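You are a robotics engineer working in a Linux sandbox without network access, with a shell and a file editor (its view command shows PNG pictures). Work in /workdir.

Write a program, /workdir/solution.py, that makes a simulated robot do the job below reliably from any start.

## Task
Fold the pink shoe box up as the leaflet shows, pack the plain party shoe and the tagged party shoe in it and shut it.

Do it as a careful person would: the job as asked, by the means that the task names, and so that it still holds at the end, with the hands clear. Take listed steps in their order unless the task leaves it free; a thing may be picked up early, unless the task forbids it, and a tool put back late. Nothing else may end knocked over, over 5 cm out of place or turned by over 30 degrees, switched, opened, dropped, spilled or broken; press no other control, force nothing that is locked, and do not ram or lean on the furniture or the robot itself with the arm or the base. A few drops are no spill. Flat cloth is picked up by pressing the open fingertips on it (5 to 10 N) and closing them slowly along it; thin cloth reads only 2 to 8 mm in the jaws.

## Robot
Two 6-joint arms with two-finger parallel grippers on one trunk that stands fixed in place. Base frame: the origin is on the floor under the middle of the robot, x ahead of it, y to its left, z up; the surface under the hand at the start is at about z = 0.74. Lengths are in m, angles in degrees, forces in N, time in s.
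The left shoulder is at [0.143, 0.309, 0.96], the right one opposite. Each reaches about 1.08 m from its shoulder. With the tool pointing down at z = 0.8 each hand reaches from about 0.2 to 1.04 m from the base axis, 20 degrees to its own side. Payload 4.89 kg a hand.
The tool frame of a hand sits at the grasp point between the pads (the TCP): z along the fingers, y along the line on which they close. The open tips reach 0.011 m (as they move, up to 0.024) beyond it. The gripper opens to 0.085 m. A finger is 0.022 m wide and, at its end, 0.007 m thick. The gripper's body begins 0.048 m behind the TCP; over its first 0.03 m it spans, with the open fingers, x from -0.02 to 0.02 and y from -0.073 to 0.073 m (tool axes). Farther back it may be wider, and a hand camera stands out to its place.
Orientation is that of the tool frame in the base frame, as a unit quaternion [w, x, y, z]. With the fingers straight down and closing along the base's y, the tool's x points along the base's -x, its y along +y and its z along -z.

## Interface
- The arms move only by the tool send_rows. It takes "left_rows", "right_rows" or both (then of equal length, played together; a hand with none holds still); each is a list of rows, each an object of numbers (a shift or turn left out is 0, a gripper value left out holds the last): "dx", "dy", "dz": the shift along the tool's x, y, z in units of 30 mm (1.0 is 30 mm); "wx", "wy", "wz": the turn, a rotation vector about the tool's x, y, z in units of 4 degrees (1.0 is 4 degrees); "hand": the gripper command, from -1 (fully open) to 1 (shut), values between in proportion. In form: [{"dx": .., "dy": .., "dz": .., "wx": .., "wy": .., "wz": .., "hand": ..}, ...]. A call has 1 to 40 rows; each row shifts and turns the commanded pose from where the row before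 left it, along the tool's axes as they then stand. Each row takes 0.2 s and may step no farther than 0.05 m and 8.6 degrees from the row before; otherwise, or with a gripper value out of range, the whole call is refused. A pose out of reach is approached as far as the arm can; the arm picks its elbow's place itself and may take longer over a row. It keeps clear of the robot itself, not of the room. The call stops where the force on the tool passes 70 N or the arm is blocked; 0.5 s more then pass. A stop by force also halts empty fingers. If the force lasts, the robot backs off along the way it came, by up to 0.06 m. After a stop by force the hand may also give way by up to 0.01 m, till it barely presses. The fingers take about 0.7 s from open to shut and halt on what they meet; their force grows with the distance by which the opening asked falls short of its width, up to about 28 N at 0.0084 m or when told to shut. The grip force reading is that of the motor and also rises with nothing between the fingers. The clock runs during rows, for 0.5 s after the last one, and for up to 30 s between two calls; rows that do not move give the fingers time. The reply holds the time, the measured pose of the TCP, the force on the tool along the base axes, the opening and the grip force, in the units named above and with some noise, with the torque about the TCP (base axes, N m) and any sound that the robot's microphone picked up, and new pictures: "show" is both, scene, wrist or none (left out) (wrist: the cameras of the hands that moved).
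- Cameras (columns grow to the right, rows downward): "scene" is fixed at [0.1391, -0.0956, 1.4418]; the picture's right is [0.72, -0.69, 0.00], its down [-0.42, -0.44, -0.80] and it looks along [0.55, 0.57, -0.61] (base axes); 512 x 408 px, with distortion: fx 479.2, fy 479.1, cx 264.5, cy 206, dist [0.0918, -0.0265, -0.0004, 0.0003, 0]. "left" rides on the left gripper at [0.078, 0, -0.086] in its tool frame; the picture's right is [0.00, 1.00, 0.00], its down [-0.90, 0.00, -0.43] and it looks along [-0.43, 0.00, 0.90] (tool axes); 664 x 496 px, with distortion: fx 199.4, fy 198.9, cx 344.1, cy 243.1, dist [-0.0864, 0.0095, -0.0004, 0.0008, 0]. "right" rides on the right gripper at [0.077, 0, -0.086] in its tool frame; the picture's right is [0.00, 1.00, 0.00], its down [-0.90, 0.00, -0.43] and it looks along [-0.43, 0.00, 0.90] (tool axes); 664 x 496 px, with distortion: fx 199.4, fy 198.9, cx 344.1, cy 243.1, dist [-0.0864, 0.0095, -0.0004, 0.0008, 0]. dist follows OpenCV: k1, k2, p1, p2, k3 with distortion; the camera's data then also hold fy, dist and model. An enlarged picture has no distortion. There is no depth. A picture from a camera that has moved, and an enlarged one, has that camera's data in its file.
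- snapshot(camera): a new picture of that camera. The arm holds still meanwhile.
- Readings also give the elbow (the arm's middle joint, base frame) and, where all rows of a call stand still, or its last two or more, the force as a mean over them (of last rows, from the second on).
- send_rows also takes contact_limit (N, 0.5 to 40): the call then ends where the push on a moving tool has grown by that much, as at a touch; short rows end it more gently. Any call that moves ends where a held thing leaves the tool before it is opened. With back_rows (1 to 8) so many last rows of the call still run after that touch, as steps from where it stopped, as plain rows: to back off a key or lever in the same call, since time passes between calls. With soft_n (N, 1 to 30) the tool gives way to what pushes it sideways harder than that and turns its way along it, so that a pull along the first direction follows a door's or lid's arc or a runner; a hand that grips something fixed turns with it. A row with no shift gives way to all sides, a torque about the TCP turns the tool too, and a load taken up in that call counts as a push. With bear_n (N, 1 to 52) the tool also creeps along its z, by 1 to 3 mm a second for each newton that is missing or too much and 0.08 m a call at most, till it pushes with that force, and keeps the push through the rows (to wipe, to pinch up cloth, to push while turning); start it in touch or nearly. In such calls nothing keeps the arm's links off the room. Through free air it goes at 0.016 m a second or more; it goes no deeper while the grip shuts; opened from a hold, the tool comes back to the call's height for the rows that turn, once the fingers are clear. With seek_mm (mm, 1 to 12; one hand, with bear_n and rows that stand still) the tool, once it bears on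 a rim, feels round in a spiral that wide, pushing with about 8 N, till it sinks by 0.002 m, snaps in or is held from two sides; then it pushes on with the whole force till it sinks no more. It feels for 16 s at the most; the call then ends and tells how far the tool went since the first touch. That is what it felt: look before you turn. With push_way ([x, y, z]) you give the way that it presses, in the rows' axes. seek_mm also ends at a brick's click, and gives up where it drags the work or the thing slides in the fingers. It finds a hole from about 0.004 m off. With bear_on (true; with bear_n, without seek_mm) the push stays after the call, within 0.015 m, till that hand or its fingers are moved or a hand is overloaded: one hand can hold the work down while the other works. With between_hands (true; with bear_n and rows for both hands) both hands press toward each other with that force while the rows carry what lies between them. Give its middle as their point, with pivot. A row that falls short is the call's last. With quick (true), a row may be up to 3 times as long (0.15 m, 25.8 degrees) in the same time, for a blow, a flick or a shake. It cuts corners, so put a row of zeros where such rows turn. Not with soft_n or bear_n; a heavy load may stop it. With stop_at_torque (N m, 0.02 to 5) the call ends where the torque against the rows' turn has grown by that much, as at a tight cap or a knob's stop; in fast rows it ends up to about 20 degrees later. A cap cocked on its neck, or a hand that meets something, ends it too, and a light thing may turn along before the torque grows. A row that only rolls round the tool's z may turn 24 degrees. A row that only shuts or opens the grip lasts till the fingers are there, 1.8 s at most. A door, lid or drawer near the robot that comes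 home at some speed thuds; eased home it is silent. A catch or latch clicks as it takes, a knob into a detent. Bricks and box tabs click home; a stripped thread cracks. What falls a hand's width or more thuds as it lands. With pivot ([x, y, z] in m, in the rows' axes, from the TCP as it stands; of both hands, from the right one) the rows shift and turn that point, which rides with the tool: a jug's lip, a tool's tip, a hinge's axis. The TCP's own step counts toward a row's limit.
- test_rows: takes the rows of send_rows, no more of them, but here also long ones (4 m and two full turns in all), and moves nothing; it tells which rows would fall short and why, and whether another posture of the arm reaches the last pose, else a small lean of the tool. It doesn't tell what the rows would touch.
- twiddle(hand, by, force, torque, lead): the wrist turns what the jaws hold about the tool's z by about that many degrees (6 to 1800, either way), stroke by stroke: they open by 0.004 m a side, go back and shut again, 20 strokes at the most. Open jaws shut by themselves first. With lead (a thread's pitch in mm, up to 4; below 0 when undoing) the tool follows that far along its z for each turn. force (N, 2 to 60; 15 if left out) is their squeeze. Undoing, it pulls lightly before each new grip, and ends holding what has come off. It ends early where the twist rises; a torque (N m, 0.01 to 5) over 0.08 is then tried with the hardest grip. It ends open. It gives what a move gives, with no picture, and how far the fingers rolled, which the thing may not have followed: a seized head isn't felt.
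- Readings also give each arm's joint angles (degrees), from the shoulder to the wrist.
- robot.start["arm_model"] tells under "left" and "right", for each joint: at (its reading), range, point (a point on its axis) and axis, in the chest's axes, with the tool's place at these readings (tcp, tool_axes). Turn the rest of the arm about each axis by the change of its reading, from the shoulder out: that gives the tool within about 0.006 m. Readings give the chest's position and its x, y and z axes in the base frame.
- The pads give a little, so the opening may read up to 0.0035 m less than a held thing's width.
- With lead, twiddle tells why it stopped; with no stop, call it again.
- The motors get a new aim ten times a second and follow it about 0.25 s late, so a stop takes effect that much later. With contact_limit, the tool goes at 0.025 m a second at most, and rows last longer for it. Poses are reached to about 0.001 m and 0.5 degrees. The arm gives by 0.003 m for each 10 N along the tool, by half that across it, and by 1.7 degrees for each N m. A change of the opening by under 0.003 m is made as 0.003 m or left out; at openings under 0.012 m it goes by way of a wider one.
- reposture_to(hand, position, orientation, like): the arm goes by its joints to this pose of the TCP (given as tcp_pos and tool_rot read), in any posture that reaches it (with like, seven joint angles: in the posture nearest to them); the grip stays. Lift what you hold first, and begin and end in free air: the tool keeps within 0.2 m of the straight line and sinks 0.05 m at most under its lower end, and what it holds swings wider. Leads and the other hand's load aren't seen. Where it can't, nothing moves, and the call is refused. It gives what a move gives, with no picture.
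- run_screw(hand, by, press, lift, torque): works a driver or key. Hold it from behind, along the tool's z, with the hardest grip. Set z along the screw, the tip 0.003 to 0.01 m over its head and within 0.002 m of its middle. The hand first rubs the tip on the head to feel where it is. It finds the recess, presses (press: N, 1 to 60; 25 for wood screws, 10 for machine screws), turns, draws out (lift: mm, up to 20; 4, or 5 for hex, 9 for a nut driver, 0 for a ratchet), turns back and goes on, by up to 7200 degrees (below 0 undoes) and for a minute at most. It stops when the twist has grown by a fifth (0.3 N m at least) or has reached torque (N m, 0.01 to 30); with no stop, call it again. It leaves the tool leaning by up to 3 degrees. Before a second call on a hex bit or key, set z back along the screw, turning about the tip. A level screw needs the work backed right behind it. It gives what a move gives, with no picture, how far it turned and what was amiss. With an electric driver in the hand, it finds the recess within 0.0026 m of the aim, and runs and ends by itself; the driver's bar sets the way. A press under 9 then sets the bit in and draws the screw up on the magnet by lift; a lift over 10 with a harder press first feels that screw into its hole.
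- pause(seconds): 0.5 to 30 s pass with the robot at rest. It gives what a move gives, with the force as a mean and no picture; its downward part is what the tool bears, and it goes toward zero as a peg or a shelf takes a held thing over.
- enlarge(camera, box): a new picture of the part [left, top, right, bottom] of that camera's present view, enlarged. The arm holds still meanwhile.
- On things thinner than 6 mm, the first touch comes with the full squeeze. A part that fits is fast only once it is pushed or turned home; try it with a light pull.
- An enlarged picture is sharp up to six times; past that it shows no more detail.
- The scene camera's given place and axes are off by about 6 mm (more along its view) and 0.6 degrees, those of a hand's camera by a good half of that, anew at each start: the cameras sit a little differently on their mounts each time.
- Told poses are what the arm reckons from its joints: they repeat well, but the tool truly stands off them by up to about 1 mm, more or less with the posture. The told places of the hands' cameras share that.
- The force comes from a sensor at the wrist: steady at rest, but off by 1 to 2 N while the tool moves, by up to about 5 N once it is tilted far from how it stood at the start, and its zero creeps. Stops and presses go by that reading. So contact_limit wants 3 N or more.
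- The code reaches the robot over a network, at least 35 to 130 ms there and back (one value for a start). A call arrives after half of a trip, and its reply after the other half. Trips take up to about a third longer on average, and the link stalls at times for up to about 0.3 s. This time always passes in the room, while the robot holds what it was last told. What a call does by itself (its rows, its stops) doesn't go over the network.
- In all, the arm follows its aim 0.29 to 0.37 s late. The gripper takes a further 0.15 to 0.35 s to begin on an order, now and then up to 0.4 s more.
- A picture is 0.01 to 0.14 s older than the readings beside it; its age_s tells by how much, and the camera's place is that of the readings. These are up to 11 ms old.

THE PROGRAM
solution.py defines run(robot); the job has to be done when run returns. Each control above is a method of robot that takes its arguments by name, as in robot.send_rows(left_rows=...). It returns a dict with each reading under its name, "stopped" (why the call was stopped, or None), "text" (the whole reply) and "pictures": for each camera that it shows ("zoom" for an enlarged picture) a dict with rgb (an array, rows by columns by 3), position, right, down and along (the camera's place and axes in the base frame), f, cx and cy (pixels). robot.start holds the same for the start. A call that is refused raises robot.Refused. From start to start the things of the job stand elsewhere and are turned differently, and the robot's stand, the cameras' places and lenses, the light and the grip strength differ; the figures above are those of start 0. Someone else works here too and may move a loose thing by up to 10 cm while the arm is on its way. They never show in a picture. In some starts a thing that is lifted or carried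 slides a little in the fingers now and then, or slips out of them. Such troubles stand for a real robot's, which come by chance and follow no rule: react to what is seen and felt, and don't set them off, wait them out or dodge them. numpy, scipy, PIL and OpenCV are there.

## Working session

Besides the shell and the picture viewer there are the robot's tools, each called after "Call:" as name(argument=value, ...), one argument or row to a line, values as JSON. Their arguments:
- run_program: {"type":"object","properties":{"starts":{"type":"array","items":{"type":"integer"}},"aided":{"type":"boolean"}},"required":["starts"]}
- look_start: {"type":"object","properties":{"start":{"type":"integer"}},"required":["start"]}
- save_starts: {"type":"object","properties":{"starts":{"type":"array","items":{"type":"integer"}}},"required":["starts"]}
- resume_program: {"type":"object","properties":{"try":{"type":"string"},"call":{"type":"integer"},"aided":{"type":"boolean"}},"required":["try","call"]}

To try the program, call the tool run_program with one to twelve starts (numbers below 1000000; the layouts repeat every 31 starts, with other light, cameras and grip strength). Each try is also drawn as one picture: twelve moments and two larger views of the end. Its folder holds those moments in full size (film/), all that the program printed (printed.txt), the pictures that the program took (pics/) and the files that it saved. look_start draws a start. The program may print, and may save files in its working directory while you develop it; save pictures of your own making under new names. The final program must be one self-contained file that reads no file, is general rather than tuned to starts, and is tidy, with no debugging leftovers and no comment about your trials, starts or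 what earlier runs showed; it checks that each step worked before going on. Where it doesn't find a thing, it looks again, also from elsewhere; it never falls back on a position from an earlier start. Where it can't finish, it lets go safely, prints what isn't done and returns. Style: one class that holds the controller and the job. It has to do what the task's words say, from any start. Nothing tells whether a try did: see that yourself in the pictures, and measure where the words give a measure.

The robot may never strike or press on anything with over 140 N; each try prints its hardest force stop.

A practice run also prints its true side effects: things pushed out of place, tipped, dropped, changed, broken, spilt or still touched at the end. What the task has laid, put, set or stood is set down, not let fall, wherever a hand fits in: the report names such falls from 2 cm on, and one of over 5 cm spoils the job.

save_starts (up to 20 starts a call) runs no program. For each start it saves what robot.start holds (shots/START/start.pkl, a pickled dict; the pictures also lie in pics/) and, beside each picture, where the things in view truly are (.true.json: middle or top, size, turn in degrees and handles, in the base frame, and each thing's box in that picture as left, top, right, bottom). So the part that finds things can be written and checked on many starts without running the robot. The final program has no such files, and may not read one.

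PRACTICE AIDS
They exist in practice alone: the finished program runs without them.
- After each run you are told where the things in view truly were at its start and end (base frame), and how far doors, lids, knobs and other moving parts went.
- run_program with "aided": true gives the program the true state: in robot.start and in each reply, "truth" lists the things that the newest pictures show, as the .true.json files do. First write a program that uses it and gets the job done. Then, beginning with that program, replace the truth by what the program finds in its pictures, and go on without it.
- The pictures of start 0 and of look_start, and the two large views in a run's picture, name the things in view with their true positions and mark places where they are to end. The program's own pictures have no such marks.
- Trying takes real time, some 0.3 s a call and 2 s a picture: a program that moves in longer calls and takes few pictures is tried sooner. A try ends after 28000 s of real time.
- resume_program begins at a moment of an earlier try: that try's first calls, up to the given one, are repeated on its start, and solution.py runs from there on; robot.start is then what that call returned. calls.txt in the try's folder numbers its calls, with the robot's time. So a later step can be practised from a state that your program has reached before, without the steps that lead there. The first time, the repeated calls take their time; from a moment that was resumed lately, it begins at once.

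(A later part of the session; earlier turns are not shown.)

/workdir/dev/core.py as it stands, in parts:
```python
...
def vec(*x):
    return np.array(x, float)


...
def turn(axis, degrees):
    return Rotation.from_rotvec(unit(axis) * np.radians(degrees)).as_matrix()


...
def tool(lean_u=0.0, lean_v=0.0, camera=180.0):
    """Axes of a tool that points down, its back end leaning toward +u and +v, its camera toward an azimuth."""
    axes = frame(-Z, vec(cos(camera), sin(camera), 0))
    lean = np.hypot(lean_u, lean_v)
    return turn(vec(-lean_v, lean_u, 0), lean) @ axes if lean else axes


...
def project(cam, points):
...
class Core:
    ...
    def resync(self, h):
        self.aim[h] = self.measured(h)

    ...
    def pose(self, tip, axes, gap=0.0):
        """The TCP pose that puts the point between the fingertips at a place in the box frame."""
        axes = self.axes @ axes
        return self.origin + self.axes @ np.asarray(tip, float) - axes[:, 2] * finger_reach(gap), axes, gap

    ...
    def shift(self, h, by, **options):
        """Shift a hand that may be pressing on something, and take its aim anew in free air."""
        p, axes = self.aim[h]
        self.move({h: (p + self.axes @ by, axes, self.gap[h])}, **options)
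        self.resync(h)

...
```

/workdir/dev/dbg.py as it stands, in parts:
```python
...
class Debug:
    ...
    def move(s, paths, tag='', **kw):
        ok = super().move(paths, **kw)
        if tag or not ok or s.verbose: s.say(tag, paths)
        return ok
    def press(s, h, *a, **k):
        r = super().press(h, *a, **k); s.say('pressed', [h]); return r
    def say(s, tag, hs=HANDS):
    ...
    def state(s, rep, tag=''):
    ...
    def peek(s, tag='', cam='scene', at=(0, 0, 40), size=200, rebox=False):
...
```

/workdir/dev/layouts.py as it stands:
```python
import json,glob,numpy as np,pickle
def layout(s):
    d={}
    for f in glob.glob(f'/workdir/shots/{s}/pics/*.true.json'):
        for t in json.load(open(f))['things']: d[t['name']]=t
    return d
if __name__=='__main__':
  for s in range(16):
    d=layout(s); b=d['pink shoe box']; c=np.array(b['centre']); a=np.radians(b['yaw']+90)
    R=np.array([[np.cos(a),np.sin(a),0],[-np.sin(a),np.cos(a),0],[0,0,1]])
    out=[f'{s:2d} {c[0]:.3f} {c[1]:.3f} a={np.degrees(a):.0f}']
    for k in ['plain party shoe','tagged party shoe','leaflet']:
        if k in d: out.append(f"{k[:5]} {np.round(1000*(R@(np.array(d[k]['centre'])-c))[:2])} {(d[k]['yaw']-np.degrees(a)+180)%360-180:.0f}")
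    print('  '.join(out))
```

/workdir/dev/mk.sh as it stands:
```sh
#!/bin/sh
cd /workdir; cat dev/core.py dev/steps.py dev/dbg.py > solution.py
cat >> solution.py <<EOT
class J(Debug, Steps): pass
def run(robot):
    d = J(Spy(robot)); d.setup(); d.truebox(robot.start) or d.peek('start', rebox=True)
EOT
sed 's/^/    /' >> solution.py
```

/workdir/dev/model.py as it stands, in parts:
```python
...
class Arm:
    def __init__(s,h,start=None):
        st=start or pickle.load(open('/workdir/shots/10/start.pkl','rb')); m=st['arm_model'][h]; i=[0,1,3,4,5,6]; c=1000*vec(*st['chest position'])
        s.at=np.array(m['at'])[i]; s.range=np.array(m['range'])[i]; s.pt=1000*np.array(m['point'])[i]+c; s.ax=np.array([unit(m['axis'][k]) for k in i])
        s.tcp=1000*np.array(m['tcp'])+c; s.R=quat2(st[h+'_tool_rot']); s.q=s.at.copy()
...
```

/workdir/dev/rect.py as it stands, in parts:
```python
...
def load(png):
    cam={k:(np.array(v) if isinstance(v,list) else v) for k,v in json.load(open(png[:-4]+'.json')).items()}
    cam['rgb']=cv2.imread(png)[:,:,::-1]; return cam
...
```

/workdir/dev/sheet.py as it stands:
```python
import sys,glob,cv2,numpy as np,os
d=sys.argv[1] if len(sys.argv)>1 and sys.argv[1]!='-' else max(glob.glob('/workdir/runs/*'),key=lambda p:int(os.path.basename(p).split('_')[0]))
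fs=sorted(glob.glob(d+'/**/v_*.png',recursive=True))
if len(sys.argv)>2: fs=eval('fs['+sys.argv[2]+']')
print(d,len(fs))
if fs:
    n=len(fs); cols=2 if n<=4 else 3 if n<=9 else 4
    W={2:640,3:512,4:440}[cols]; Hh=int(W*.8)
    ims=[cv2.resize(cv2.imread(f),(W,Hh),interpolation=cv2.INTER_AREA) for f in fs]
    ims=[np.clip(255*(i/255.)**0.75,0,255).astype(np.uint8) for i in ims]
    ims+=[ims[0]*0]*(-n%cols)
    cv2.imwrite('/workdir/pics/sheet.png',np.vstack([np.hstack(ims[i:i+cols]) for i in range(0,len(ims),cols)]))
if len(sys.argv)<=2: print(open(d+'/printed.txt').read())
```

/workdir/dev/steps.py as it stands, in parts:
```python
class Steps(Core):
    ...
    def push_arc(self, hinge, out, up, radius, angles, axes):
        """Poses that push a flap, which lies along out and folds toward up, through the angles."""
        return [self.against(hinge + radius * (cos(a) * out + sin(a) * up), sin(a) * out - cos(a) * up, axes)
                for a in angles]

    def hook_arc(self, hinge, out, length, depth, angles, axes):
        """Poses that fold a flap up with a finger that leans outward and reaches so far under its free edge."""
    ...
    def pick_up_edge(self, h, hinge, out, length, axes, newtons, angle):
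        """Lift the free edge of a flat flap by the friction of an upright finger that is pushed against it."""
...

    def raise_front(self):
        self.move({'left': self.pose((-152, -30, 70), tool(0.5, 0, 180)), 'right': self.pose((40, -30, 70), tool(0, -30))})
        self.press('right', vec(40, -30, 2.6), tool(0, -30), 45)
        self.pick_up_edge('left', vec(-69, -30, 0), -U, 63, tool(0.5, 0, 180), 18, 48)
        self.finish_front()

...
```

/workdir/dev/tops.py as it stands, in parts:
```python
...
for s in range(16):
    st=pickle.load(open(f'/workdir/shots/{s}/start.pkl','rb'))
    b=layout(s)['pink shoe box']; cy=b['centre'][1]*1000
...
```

View /workdir/pics/tops.png

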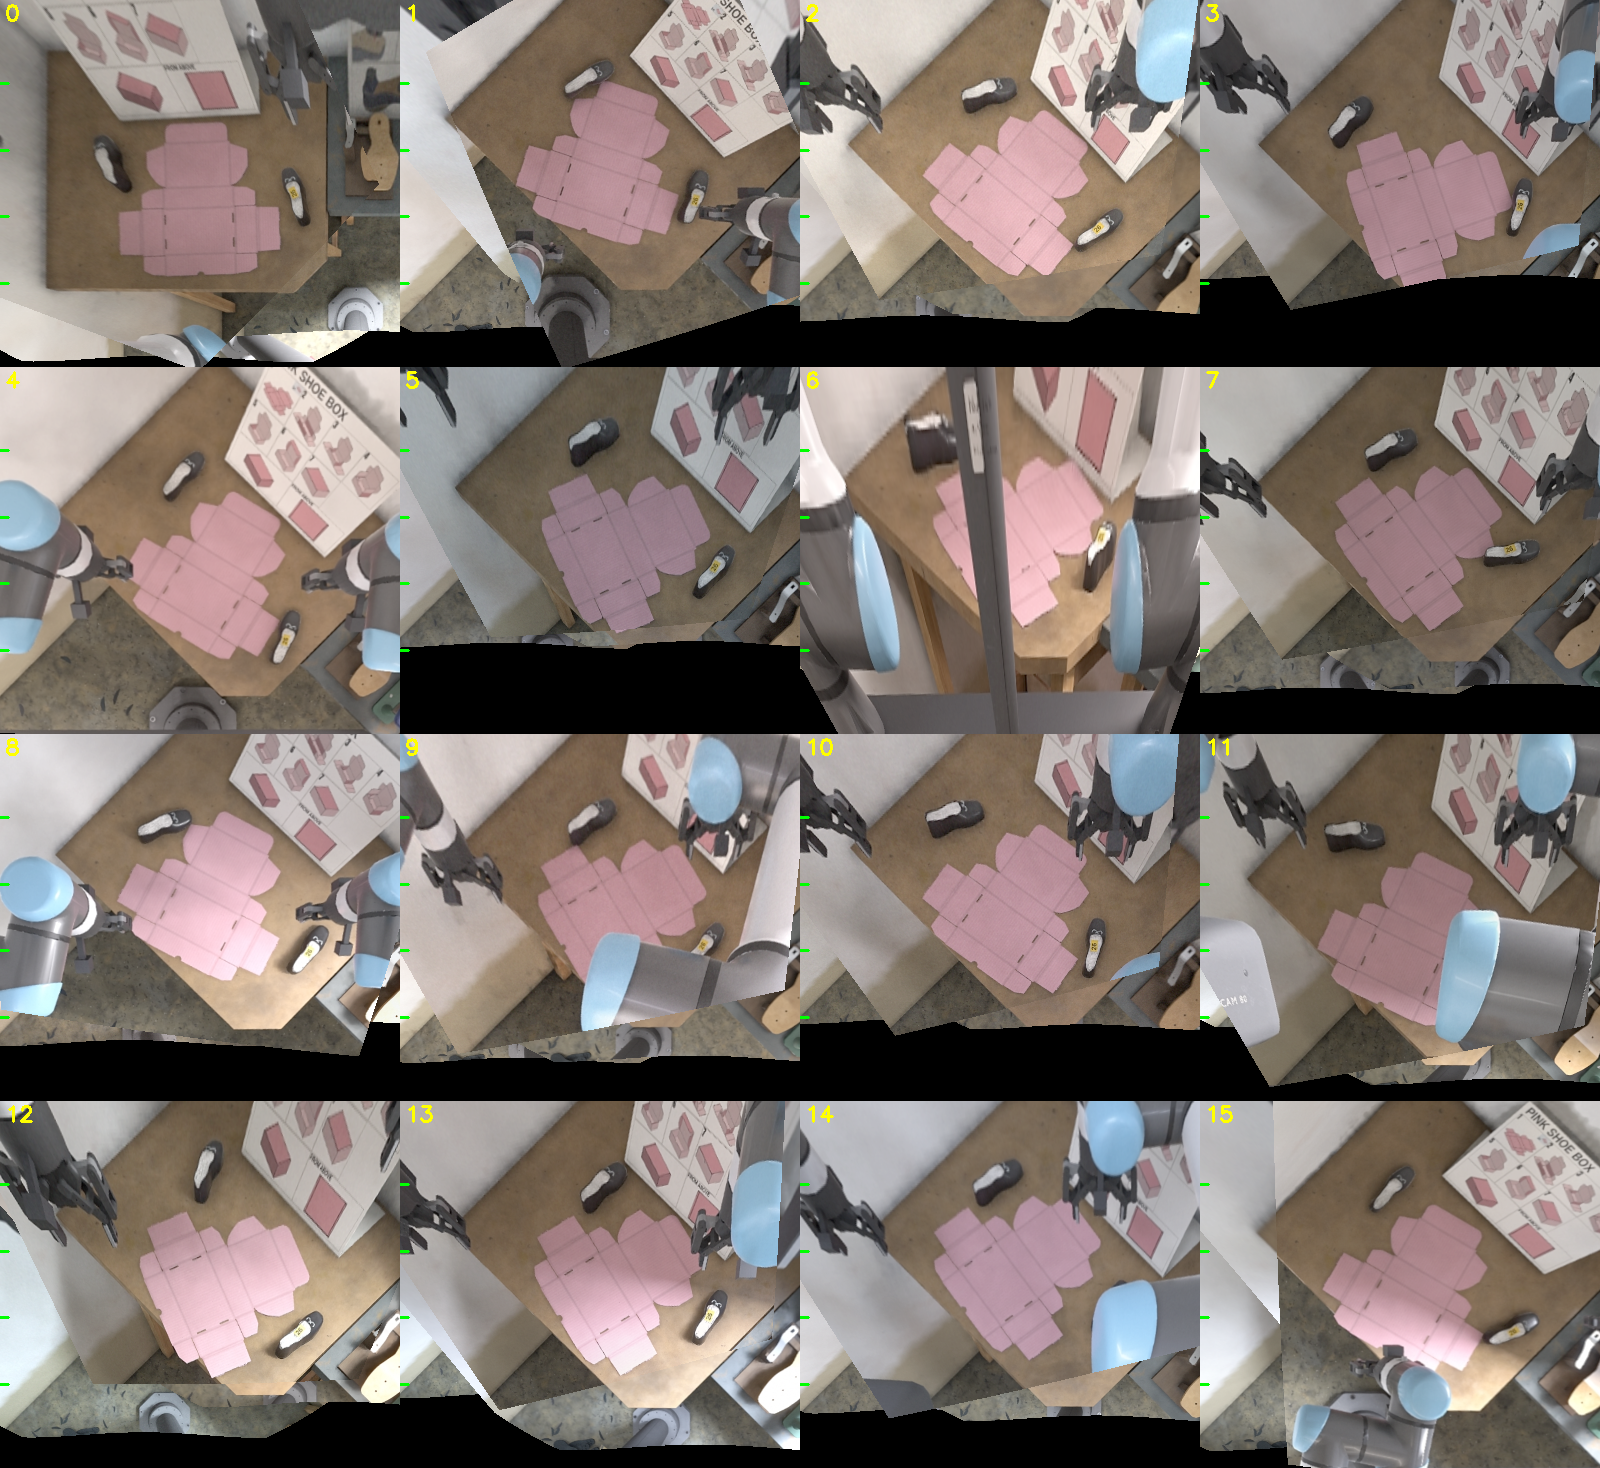

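```bash
cd /workdir
python3 - <<'EOF'
s=open('/workdir/dev/steps.py').read()
i=s.index('    def raise_front(self):')
s=s[:i]+'''    def dwell(self, seconds):
        self.now = self.robot.pause(seconds=seconds)

    def raise_front(self):
        self.move({'left': self.pose((-152, -30, 70), tool(0.5, 0, 180)), 'right': self.pose((40, -30, 70), tool(0, -30))})
        self.press('right', vec(40, -30, 2.6), tool(0, -30), 40)
        self.pick_up_edge('left', vec(-69, -30, 0), -U, 63, tool(0.5, 0, 180), 18, 48)
        axes, hinge = tool(-35, 0, 270), vec(-69, 30, 1.3)
        self.move({'left': [self.pose((-155, 30, 30), axes), self.pose((-145, 30, 8), axes)]})
        self.move({'left': self.hook_arc(hinge, -U, 63, 15, range(10, 141, 10), axes)}, step=7)
        self.dwell(12)
        self.move({'left': self.push_arc(hinge, -U, Z, 52, (120, 100, 80, 70), axes) + [self.pose((-105, 30, 90), axes)]}, step=12)
        self.shift('right', 100 * Z)
        self.resync('left')

    def front_grip(self, h, angle, lean, offset=35):
        """The tip's place and the axes for a pinch on the front wall, which stands at the angle."""
        side = 1 if h == 'left' else -1
        tilt = turn(V, angle - 90)
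        return vec(-69, side * offset, 1.3) + 32 * tilt @ Z, tilt @ tool(0, side * lean, 180 - 90 * side)

    def hold_front(self, h, angle=83, lean=15):
        tip, axes = self.front_grip(h, angle, lean)
        self.move({h: [self.pose(tip - 70 * axes[:, 2], axes, 35), self.pose(tip, axes, 35)]})
        self.move({h: self.pose(tip, axes)}, wait=3)
        self.held = tip, axes

    def let_go(self, h):
        tip, axes = self.held
        self.move({h: self.pose(tip, axes, 30)}, wait=3)
        self.move({h: self.pose(tip - 70 * axes[:, 2], axes, 30)})

    def carry(self, rotation, pivot, shift=0):
        tip, axes = self.held
        return self.pose(pivot + rotation @ (tip - pivot) + shift, rotation @ axes)

    def raise_back(self):
        side = tool(0, -60, 120)
        self.move({'right': [self.pose((120, -100, 170), tool(0, -35, 150)), self.pose((285, -140, 150), side)]})
        self.hold_front('left', lean=0)
        roll = [self.carry(turn(U, -20 * k) @ turn(V, -5 * k), vec(-67, 238, 0)) for k in np.linspace(0, 1, 5)]
        self.move({'left': roll}, step=8, wait=1)
        self.peek('rolled', at=(80, 0, 40), size=280)
        self.move({'right': [self.pose((285, -135, 85), side), self.pose((285, -64, 48), side)]}, step=20)
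        self.move({'left': roll[::-1] + [self.carry(np.eye(3), Z, -3 * Z)]}, step=8)
        self.peek('rests', at=(80, 0, 40), size=280)
        hinge = vec(69, -64, 1.3)
        self.move({'right': self.push_arc(hinge, U, Z, 218, range(20, 101, 10), side)}, step=20)
        self.dwell(5)
        self.peek('up', at=(80, 0, 80), size=280)
        self.move({'right': self.push_arc(hinge, U, Z, 218, range(90, 39, -10), side)}, step=25)
        self.let_go('left')
        self.move({'left': self.pose((-10, 205, 90), tool(-20, 20, 135))})
        self.press('left', vec(-10, 205, 2.6), tool(-20, 20, 135), 35)
        self.peek('held', at=(80, 0, 80), size=280)
        self.move({'right': self.push_arc(hinge, U, Z, 218, [*range(50, 141, 10), 147], side)}, step=20)
        self.dwell(12)
        self.peek('bent', at=(0, 0, 80), size=280)
        self.move({'right': self.push_arc(hinge, U, Z, 218, range(140, 69, -10), side)}, step=25)
        self.shift('right', -90 * V + 30 * Z)
        self.shift('left', 110 * Z)
        self.peek('free', at=(40, 0, 80), size=280, rebox=True)
'''
open('/workdir/dev/steps.py','w').write(s)
EOF
dev/mk.sh <<'EOF'
d.raise_front(); d.peek('front', rebox=True)
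d.raise_back()
EOF
```

```text
(no output)
```

Call:
run_program(
  starts=[10],
  aided=true,
)

```text
start 10: the program ran to its end; ended at 119 s after 41 calls; force stops 0; side effects: none; picture: runs/020_start10/film.png
truly, at the start (base frame, m): pink shoe box middle [0.659, -0.012, 0.741], turned -126.0 degrees; plain party shoe middle [0.974, 0.12, 0.76], turned -64.0 degrees; pink shoe box inside top [0.663, -0.014, 0.743], turned -126.0 degrees; tagged party shoe middle [0.6, -0.288, 0.76], turned -12.0 degrees; pink shoe box left front ear middle [0.657, 0.157, 0.741], turned to -0.0 degrees (shut 90.0, open 0.0); pink shoe box right back ear middle [0.661, -0.18, 0.741], turned to 0.0 degrees (shut 90.0, open 0.0); pink shoe box right lid wing middle [0.753, -0.227, 0.741], turned to 0.0 degrees (shut 90.0, open 0.0); pink shoe box left inner wall middle [0.781, 0.159, 0.741], turned to 0.0 degrees (shut 90.0, open 0.0); pink shoe box left wall top middle [0.761, 0.131, 0.741], turned to 0.0 degrees (shut 90.0, open 0.0); pink shoe box right inner wall middle [0.538, -0.182, 0.741], turned to 0.0 degrees (shut 90.0, open 0.0); pink shoe box right wall top middle [0.558, -0.154, 0.741], turned to 0.0 degrees (shut 90.0, open 0.0); pink shoe box left outer wall middle [0.741, 0.102, 0.741], turned to 0.0 degrees (shut 90.0, open 0.0); pink shoe box right outer wall middle [0.578, -0.126, 0.741], turned to 0.0 degrees (shut 90.0, open 0.0); pink shoe box front wall middle [0.578, 0.047, 0.741], turned to 0.0 degrees (shut 90.0, open 0.0); pink shoe box back wall middle [0.741, -0.07, 0.741], turned to -0.0 degrees (shut 90.0, open 0.0); pink shoe box lid middle [0.822, -0.128, 0.741], turned to -0.0 degrees (shut 90.0, open 0.0)
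truly, at the end (base frame, m): pink shoe box middle [0.636, -0.002, 0.742], turned -129.0 degrees; plain party shoe middle [0.974, 0.12, 0.76], turned -64.0 degrees; pink shoe box inside top [0.64, -0.004, 0.743], turned -129.0 degrees; tagged party shoe middle [0.6, -0.288, 0.76], turned -12.0 degrees; pink shoe box left inner wall middle [0.767, 0.162, 0.742], turned to 0.5 degrees (shut 90.0, open 0.0); pink shoe box left wall top middle [0.745, 0.135, 0.742], turned to -0.5 degrees (shut 90.0, open 0.0); pink shoe box left front ear middle [0.664, 0.151, 0.771], turned to -1.3 degrees (shut 90.0, open 0.0); pink shoe box right lid wing middle [0.654, -0.17, 0.864], turned to 8.2 degrees (shut 90.0, open 0.0); pink shoe box left outer wall middle [0.724, 0.108, 0.742], turned to 0.0 degrees (shut 90.0, open 0.0); pink shoe box left back ear middle [0.785, 0.054, 0.769], turned to -1.3 degrees (shut 90.0, open 0.0); pink shoe box left lid wing middle [0.806, 0.017, 0.863], turned to 1.0 degrees (shut 90.0, open 0.0); pink shoe box tuck flap middle [0.76, -0.1, 0.949], turned to 0.0 degrees (shut 90.0, open 0.0); pink shoe box lid middle [0.731, -0.077, 0.861], turned to 0.3 degrees (shut 90.0, open 0.0); pink shoe box right back ear middle [0.615, -0.159, 0.769], turned to -1.3 degrees (shut 90.0, open 0.0); pink shoe box front wall middle [0.579, 0.044, 0.773], turned to 82.6 degrees (shut 90.0, open 0.0); pink shoe box back wall middle [0.7, -0.052, 0.771], turned to 66.4 degrees (shut 90.0, open 0.0)
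truly, parts that move: pink shoe box left front ear turns from 90 (shut) to 0 (open) degrees: -0 at the start, -8.5 to -0 on the way, -1.3 at the end; pink shoe box right back ear turns from 90 (shut) to 0 (open) degrees: 0 at the start, -1.3 to 0 on the way, -1.3 at the end; pink shoe box right lid wing turns from 90 (shut) to 0 (open) degrees: 0 at the start, 0 to 20.4 on the way, 8.2 at the end; pink shoe box left inner wall turns from 90 (shut) to 0 (open) degrees: 0 at the start, 0 to 7.3 on the way, 0.5 at the end; pink shoe box left wall top turns from 90 (shut) to 0 (open) degrees: 0 at the start, -0.5 to 7.2 on the way, -0.5 at the end; pink shoe box right inner wall turns from 90 (shut) to 0 (open) degrees: 0 at the start, 0 to 0 on the way, -0 at the end; pink shoe box right wall top turns from 90 (shut) to 0 (open) degrees: 0 at the start, 0 to 0 on the way, -0 at the end; pink shoe box left outer wall turns from 90 (shut) to 0 (open) degrees: 0 at the start, 0 to 1.9 on the way, 0 at the end
.5 1.7] w0.0 STOP stopped in row 6 (left hand): the force on the tool changed by as much as was asked; the commanded pose now lies on the row's line, as far along as the tool got
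[6] |l [-142.3 -30.4 0.1] F[-12.4 1. 5.2] w0.0 err[-3.7 -0.3 0.5]
[7] |l [-142. -30.3 0.1] F[-15.9 0.4 6.1] w0.0 err[-5.1 -0.3 0.5]
[8] |l [-141.8 -30.3 0.1] F[-17.3 0.5 8.7] w0.0 err[-5.7 -0.3 0.5]
[9] |l [-122.5 -30.3 44.2] F[-16.7 1.4 9.6] w0.0 err[-5.2 -0.2 2.2]
lifted 18.132776687724522 centre -1.1648503972751882
[10] |l [-157.6 -30.3 36.7] F[0.4 0.2 0. ] w0.0
[11] |l [-145.3 29.7 7.7] F[-0.4 0.8 0.7] w0.0
[12] |l [-35.1 30.6 34.8] F[-5.5 1.2 3.5] w0.0 err[-1.7 0.6 1.3]
[14] |l [-104.8 30.1 90. ] F[-0.2 1. -0.3] w0.0
[15] |r [ 40.5 -28. 85.1] F[ 0.3 -1.6 -0.8] w0.0 err[ 0.4 2.2 -17.8]
   TRUTH front  box [2.4 1.8 1. ] a1.0 t0 BW=0 FW=80 L=-0 LBE=0 LFE=-1 LOW=0 RBE=0 RFE=-1 RIW=-0 RLW=0 ROW=0 RWT=-0
[17] |r [ 284. -140.6 150. ] F[-0.1 -1.3 -1.5] w0.0
[18] |l [-73.3 35.2 33.7] F[-0. 0.2 0.3] w34.9
[19] |l [-73.2 35.6 33.6] F[0.1 0.2 0.5] w2.8
[20] |l [-76.3 58.1 100.5] F[0.3 1. 0.2] w2.8
   TRUTH rolled  box [-1.6 11.1 77. ] a0.0 t21 BW=-0 FW=73 L=-0 LFE=-1 LIW=4 LOW=2 LWT=4 RBE=0 RFE=-1 RLW=0 ROW=0 TF=0
[22] |r [284. -63.9 47.8] F[ 0.4 -1.2 -0.3] w0.0
[23] |l [-72.8 35.2 33.7] F[-1.1 0.7 7.1] w3.2 err[-0.1 -0. 3.8]
   TRUTH rests  box [-2.2 -0.3 17. ] a0.0 t13 BW=2 FW=95 L=1 LFE=-1 LIW=1 LOW=2 LWT=1 RFE=-1 RLW=3 ROW=1 TF=0
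[25] |r [ 41.6 -64.1 217.6] F[ 2.4 -1. -0.7] w0.0
   TRUTH up  box [-32.4  -0.7  61. ] a-1.0 t58 BW=27 FW=140 L=9 LBE=0 LFE=-8 LIW=1 LOW=2 LWT=1 RBE=0 RFE=-8 RLW=20 TF=0
[28] |r [243.5 -64.4 131.7] F[ 0.2 -0.8 -1.4] w0.0
[29] |l [-73.4 34.8 33. ] F[-0.1 0.4 0.4] w30.0
[30] |l [-81.9 35.4 102.9] F[-0.2 0.7 -0.2] w30.0
[31] |l [-10.1 205. 91. ] F[-0.1 1.6 0.1] w0.0
[32] |l [-10.2 205.5 12.1] F[0.1 1.1 3.3] w0.0 err[-0.1 0.4 1.5]
[33] pressed |l [-10.3 204.6 7.3] F[-6.2 -4.2 33.7] w0.0
   TRUTH held  box [-26.6  -0.3  49. ] a-4.0 t16 BW=19 FW=83 L=5 LBE=0 LFE=-1 LIW=7 LLW=1 LOW=2 LWT=7 RBE=0 RLW=8 TF=0
[35] |r [-108.2 -63.1 127.5] F[ 1.4 -1.5 0.3] w0.0
   TRUTH bent  box [-27.   -6.7   2. ] a-4.0 t0 FW=83 L=9 LBE=-2 LFE=-1 LIW=1 LLW=1 LOW=-0 LWT=-0 RFE=-1 RLW=8 ROW=0 TF=0
[38] |r [155.7 -64.3 201.1] F[ 0. -2.3 -0.4] w0.0
[39] |r [ 155.7 -153.5 230.8] F[-0.5 -0.2 -1.7] w0.0
[40] |l [ -9.6 204.9 101.9] F[-0.1 1.6 -0.2] w0.0 err[ 0.9 0.3 -15.3]
   TRUTH free  box [-27.   -6.7   2. ] a-4.0 t0 BW=66 FW=83 L=0 LBE=-1 LFE=-1 LIW=0 LLW=1 LOW=0 LWT=-0 RBE=-1 RLW=8 TF=0
```

```bash
cd /workdir; python3 dev/sheet.py - :
```

```text
/workdir/runs/020_start10 7
```

View /workdir/pics/sheet.png

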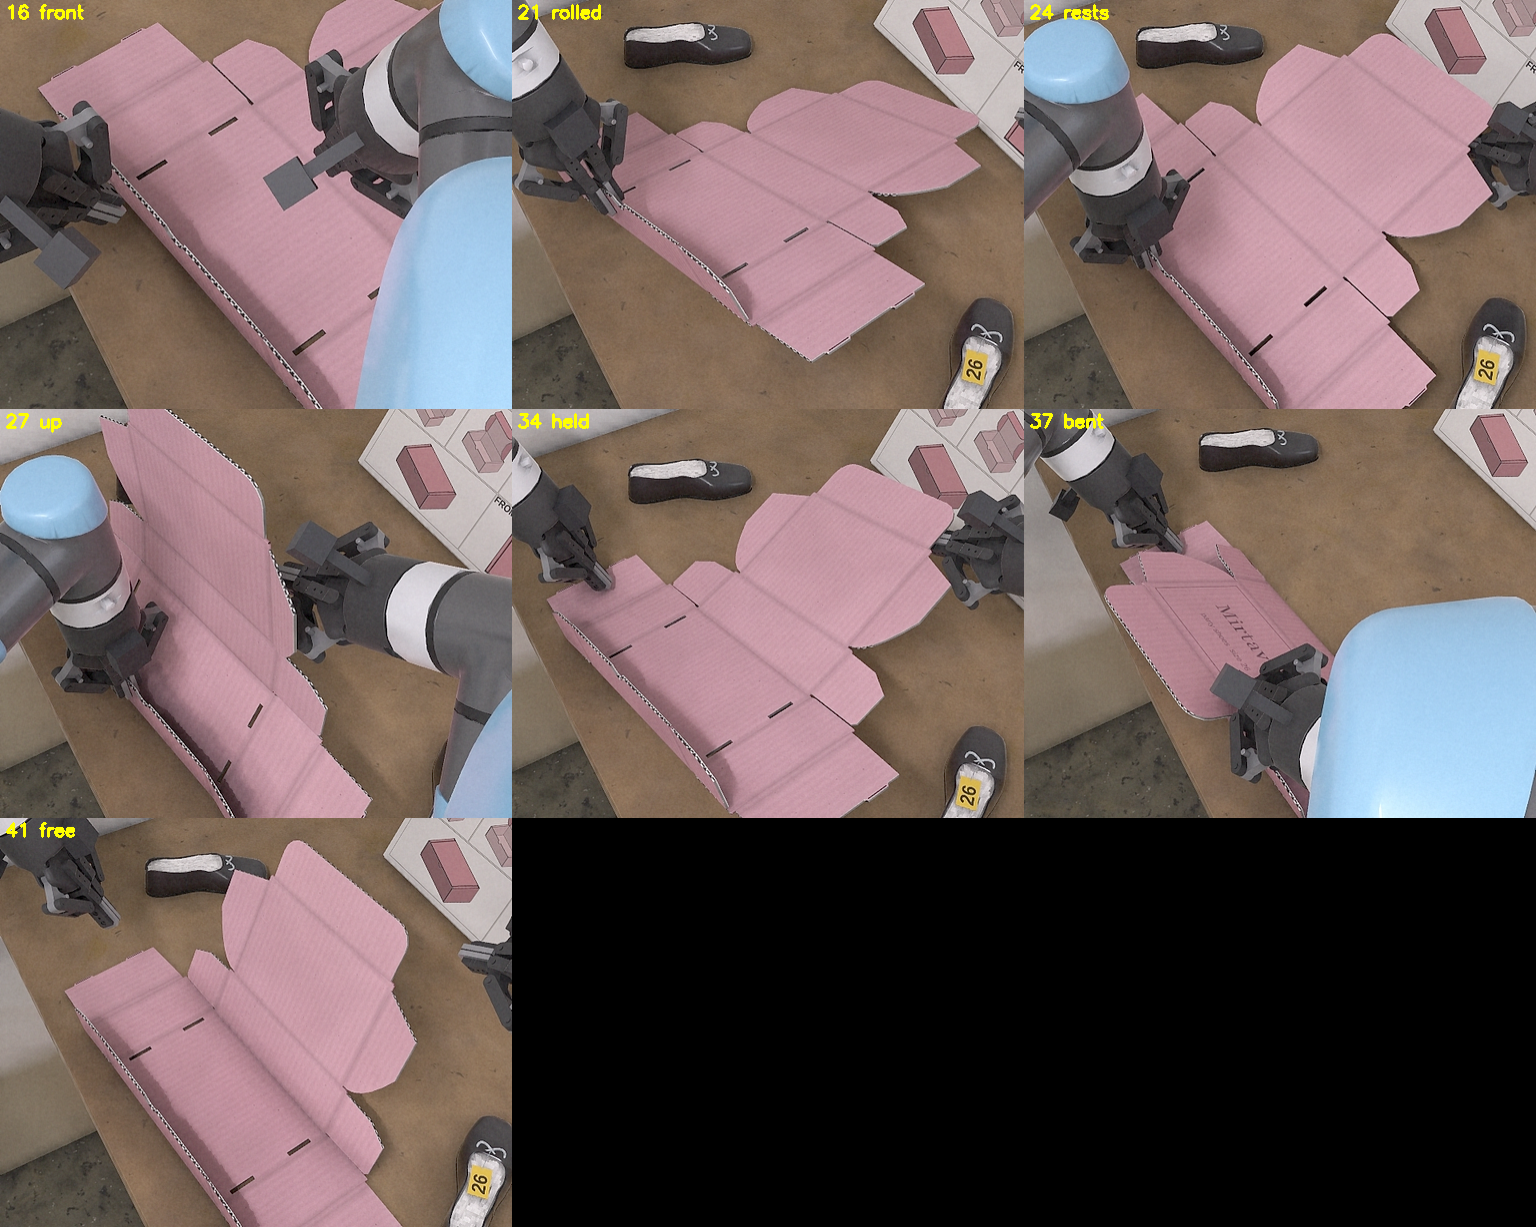

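```bash
cd /workdir; sed -n 14,26p runs/020_start10/calls.txt | cut -c1-150; python3 - <<'EOF'
s=open('/workdir/dev/dbg.py').read()
s+='''    def ang(s, tag='', cam='scene'):
        rep = s.robot.snapshot(camera=cam); s.state(rep, tag); return rep
'''
open('/workdir/dev/dbg.py','w').write(s)
EOF
dev/mk.sh <<'EOF'
d.verbose=False
side = tool(0, -60, 120); d.held=d.front_grip('left',83,0)
d.move({'left': [d.carry(turn(U, -20 * k) @ turn(V, -5 * k), vec(-67, 238, 0)) for k in np.linspace(1, 0, 5)]}, step=8)
d.let_go('left')
d.move({'left': d.pose((-15, -20, 100), tool(-20, 0, 180))})
d.press('left', vec(-15, -20, 2.6), tool(-20, 0, 180), 35)
d.peek('held', at=(80, 0, 40), size=280, rebox=True)
hinge = vec(69, -64, 1.3)
d.move({'right': d.push_arc(hinge, U, Z, 218, range(20, 106, 5), side)}, step=20)
d.dwell(5); d.peek('up', at=(80, 0, 80), size=280)
d.move({'right': d.push_arc(hinge, U, Z, 218, range(100, 39, -10), side)}, step=25); d.ang('back')
d.shift('left', vec(0,0,110))
d.move({'left': d.pose((-10, 205, 100), tool(-20, 20, 135))})
d.press('left', vec(-10, 205, 2.6), tool(-20, 20, 135), 35); d.ang('held')
for top in (147,155):
    d.move({'right': d.push_arc(hinge, U, Z, 218, [*range(50, 141, 10), top], side)}, step=20)
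    d.dwell(12); d.say('bent'); d.ang('bent','left')
    for r in ((140,130,120,110,100,90),(80,),(70,),(60,50)):
        d.move({'right': d.push_arc(hinge, U, Z, 218, r, side)}, step=25); d.ang(str(r[-1]))
d.shift('right', -90 * V + 30 * Z)
d.shift('left', 110 * Z)
d.peek('free', at=(40, 0, 80), size=280, rebox=True)
EOF
sed -i 's/d = J(Spy(robot)); d.setup(); d.truebox(robot.start) or d.peek(.start., rebox=True)/d = J(Spy(robot)); d.setup(); d.place_box(661,-12,-35)/' solution.py
```

```text
14 48.0 s send_rows
15 49.5 s send_rows
16 49.6 s enlarge
17 52.5 s send_rows
18 59.3 s send_rows
19 61.4 s send_rows
20 64.9 s send_rows
21 65.0 s enlarge
22 67.5 s send_rows
23 71.0 s send_rows
24 71.1 s enlarge
25 75.3 s send_rows
26 80.9 s pause
```

Call:
resume_program(
  try="020_start10",
  call=22,
  aided=true,
)

```text
start 10: the program ran to its end; ended at 157 s after 43 calls; force stops 0; side effects: none; picture: runs/021_start10/film.png
truly, at the start (base frame, m): pink shoe box middle [0.659, -0.012, 0.741], turned -126.0 degrees; plain party shoe middle [0.974, 0.12, 0.76], turned -64.0 degrees; pink shoe box inside top [0.663, -0.014, 0.743], turned -126.0 degrees; tagged party shoe middle [0.6, -0.288, 0.76], turned -12.0 degrees; pink shoe box left front ear middle [0.657, 0.157, 0.741], turned to -0.0 degrees (shut 90.0, open 0.0); pink shoe box right back ear middle [0.661, -0.18, 0.741], turned to 0.0 degrees (shut 90.0, open 0.0); pink shoe box right lid wing middle [0.753, -0.227, 0.741], turned to 0.0 degrees (shut 90.0, open 0.0); pink shoe box left inner wall middle [0.781, 0.159, 0.741], turned to 0.0 degrees (shut 90.0, open 0.0); pink shoe box left wall top middle [0.761, 0.131, 0.741], turned to 0.0 degrees (shut 90.0, open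 0.0); pink shoe box right inner wall middle [0.538, -0.182, 0.741], turned to 0.0 degrees (shut 90.0, open 0.0); pink shoe box right wall top middle [0.558, -0.154, 0.741], turned to 0.0 degrees (shut 90.0, open 0.0); pink shoe box left outer wall middle [0.741, 0.102, 0.741], turned to 0.0 degrees (shut 90.0, open 0.0); pink shoe box right outer wall middle [0.578, -0.126, 0.741], turned to 0.0 degrees (shut 90.0, open 0.0); pink shoe box front wall middle [0.578, 0.047, 0.741], turned to 0.0 degrees (shut 90.0, open 0.0); pink shoe box back wall middle [0.741, -0.07, 0.741], turned to -0.0 degrees (shut 90.0, open 0.0); pink shoe box lid middle [0.822, -0.128, 0.741], turned to -0.0 degrees (shut 90.0, open 0.0)
truly, at the end (base frame, m): pink shoe box middle [0.662, -0.009, 0.742], turned -124.0 degrees; plain party shoe middle [0.974, 0.12, 0.76], turned -64.0 degrees; pink shoe box inside top [0.666, -0.012, 0.743], turned -124.0 degrees; tagged party shoe middle [0.6, -0.288, 0.76], turned -12.0 degrees; pink shoe box left inner wall middle [0.78, 0.164, 0.741], turned to 0.6 degrees (shut 90.0, open 0.0); pink shoe box left wall top middle [0.76, 0.136, 0.742], turned to -0.7 degrees (shut 90.0, open 0.0); pink shoe box left lid wing middle [0.792, 0.049, 0.873], turned to 1.0 degrees (shut 90.0, open 0.0); pink shoe box left front ear middle [0.677, 0.145, 0.771], turned to -0.9 degrees (shut 90.0, open 0.0); pink shoe box left outer wall middle [0.741, 0.107, 0.742], turned to 0.1 degrees (shut 90.0, open 0.0); pink shoe box left back ear middle [0.8, 0.062, 0.771], turned to -1.2 degrees (shut 90.0, open 0.0); pink shoe box right lid wing middle [0.657, -0.151, 0.873], turned to -0.6 degrees (shut 90.0, open 0.0); pink shoe box right back ear middle [0.647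, -0.163, 0.771], turned to -1.2 degrees (shut 90.0, open 0.0); pink shoe box lid middle [0.724, -0.051, 0.871], turned to 10.8 degrees (shut 90.0, open 0.0); pink shoe box tuck flap middle [0.72, -0.049, 0.966], turned to 1.4 degrees (shut 90.0, open 0.0); pink shoe box front wall middle [0.601, 0.032, 0.772], turned to 79.9 degrees (shut 90.0, open 0.0); pink shoe box back wall middle [0.723, -0.051, 0.773], turned to 81.7 degrees (shut 90.0, open 0.0)
truly, parts that move: pink shoe box left front ear turns from 90 (shut) to 0 (open) degrees: -0 at the start, -2.4 to -0 on the way, -0.9 at the end; pink shoe box right back ear turns from 90 (shut) to 0 (open) degrees: 0 at the start, -1.2 to 0 on the way, -1.2 at the end; pink shoe box right lid wing turns from 90 (shut) to 0 (open) degrees: 0 at the start, -0.7 to 6.5 on the way, -0.6 at the end; pink shoe box left inner wall turns from 90 (shut) to 0 (open) degrees: 0 at the start, 0 to 4 on the way, 0.6 at the end; pink shoe box left wall top turns from 90 (shut) to 0 (open) degrees: 0 at the start, -0.7 to 4.6 on the way, -0.7 at the end; pink shoe box right inner wall turns from 90 (shut) to 0 (open) degrees: 0 at the start, 0 to 0 on the way, -0 at the end; pink shoe box right wall top turns from 90 (shut) to 0 (open) degrees: 0 at the start, -0.1 to 0 on the way, -0.1 at the end; pink shoe box left outer wall turns from 90 (shut) to 0 (open) degrees: 0 at the start, 0 to 1.8 on the way, 0.1 at the end
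[6] pressed |l [-13.2 -19.7 6.1] F[-4.3 0.4 35.3] w0.0
   TRUTH held  box [-0.3  2.2  1. ] a1.0 t0 BW=12 FW=80 L=10 LFE=-1 LOW=1 RBE=0 RFE=-1 RLW=-1 ROW=1 RWT=-0 TF=1
   TRUTH up  box [0. 0. 1.] a0.0 t0 BW=99 FW=80 L=9 LBE=0 LFE=-1 LOW=1 RBE=0 RFE=-1 RLW=-1 ROW=0 RWT=-0 TF=2
   TRUTH back  box [0. 0. 1.] a0.0 t0 BW=50 FW=80 L=1 LFE=-1 LOW=1 RBE=0 RFE=-1 RIW=-0 RLW=-1 ROW=0 RWT=-0 TF=1
[17] pressed |l [-10.9 204.2 7.2] F[-7.9 -5.1 35.1] w0.0
   TRUTH held  box [0. 0. 2.] a0.0 t0 BW=50 FW=80 L=1 LBE=0 LFE=-1 LIW=0 LLW=1 LOW=-0 LWT=-0 RBE=0 RLW=-1 TF=1
[20] bent |l [-10.6 204.4 7.2] F[-7. -4.5 34.9] w0.0 |r [-107.6 -63.1 127.6] F[ 0.4 -0.4 -0.3] w0.0
   TRUTH bent  box [0. 0. 2.] a0.0 t0 FW=80 L=13 LBE=-5 LFE=-1 LIW=1 LLW=1 LOW=-0 LWT=-1 RFE=-1 RLW=-1 ROW=0 TF=1
   TRUTH 90  box [0. 0. 2.] a0.0 t0 BW=89 FW=80 L=2 LBE=-1 LFE=-1 LIW=1 LLW=1 LOW=-0 LWT=-1 RBE=-1 RLW=-1 TF=1
   TRUTH 80  box [0. 0. 2.] a0.0 t0 BW=80 FW=80 L=1 LBE=-1 LFE=-1 LIW=1 LLW=1 LOW=-0 LWT=-1 RBE=-1 RLW=-1 TF=1
   TRUTH 70  box [0. 0. 2.] a0.0 t0 BW=79 FW=80 L=1 LBE=-1 LFE=-1 LIW=1 LLW=1 LOW=-0 LWT=-1 RBE=-1 RLW=-1 TF=1
   TRUTH 50  box [0. 0. 2.] a0.0 t0 BW=79 FW=80 L=1 LBE=-1 LFE=-1 LIW=1 LLW=1 LOW=-0 LWT=-1 RBE=-1 RLW=-1 TF=1
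[31] bent |l [-10.4 204.6 7.2] F[-5.1 -2.7 34.7] w0.0 |r [-123.5 -63.3 102.4] F[ 0.8 -1.5 -0.7] w0.0
   TRUTH bent  box [0. 0. 2.] a0.0 t0 FW=80 L=23 LBE=-6 LFE=-1 LIW=1 LLW=1 LOW=-0 LWT=-1 RFE=-1 RLW=-1 ROW=0 TF=1
   TRUTH 90  box [0. 0. 2.] a0.0 t0 BW=83 FW=80 L=11 LBE=-1 LFE=-1 LIW=1 LLW=1 LOW=-0 LWT=-1 RBE=-1 RLW=-1 TF=1
   TRUTH 80  box [0. 0. 2.] a0.0 t0 BW=82 FW=80 L=11 LBE=-1 LFE=-1 LIW=1 LLW=1 LOW=-0 LWT=-1 RBE=-1 RLW=-1 TF=1
   TRUTH 70  box [0. 0. 2.] a0.0 t0 BW=82 FW=80 L=11 LBE=-1 LFE=-1 LIW=1 LLW=1 LOW=-0 LWT=-1 RBE=-1 RLW=-1 TF=1
   TRUTH 50  box [0. 0. 2.] a0.0 t0 BW=82 FW=80 L=11 LBE=-1 LFE=-1 LIW=1 LLW=1 LOW=-0 LWT=-1 RBE=-1 RLW=-1 TF=1
   TRUTH free  box [-0.6  0.8  2. ] a0.0 t0 BW=82 FW=80 L=11 LBE=-1 LFE=-1 LIW=1 LLW=1 LOW=0 LWT=-1 RBE=-1 RLW=-1 TF=1
```

```bash
cd /workdir; cat > dev/tops2.py <<'EOF'
import sys; sys.path.insert(0,'/workdir/dev')
from model import *
from layouts import layout
ims=[]
for s in range(1,16):
    st=pickle.load(open(f'/workdir/shots/{s}/start.pkl','rb'))
    b=layout(s)['pink shoe box']; c0=vec(*b['centre'][:2],.74)*1000
    A,B=np.meshgrid(np.arange(600,-300,-3.),np.arange(600,-500,-3.),indexing='ij'); P=c0+np.stack([A,B,A*0],-1)@turn(Z,-45).T
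    out=np.zeros(A.shape+(3,),np.uint8)
    for k in ('right','scene','left'):
        c=st['pictures'][k]; c={kk:(np.array(v) if kk!='model' else v) for kk,v in c.items()}
        m=project(c,P).astype(np.float32); d=P-1000*c['position']; dep=d@c['along']; r=np.hypot(d@c['right'],d@c['down'])/dep
        ok=(dep>0)&(r<2.2)&(m[...,0]>0)&(m[...,1]>0)&(m[...,0]<c['rgb'].shape[1]-1)&(m[...,1]<c['rgb'].shape[0]-1)
        if k=='left': ok&=B>200
        w=cv2.remap(c['rgb'],m[...,0],m[...,1],cv2.INTER_LINEAR); out[ok]=w[ok]
    out=np.clip(255*(out[:,:,::-1]/255.)**.7,0,255).astype(np.uint8).copy(); cv2.putText(out,str(s),(5,20),0,.7,(0,255,255),2)
    for v in (400,500,-400): cv2.line(out,((600-v)//3,0),((600-v)//3,300),(0,255,0),1)
    for u in (-200,): cv2.line(out,(0,(600-u)//3),(400,(600-u)//3),(0,255,0),1)
    ims.append(out)
ims.append(out*0)
cv2.imwrite('/workdir/pics/tops.png',np.vstack([np.hstack(ims[i:i+4]) for i in range(0,16,4)]))
EOF
python3 dev/tops2.py
```

```text
(no output)
```

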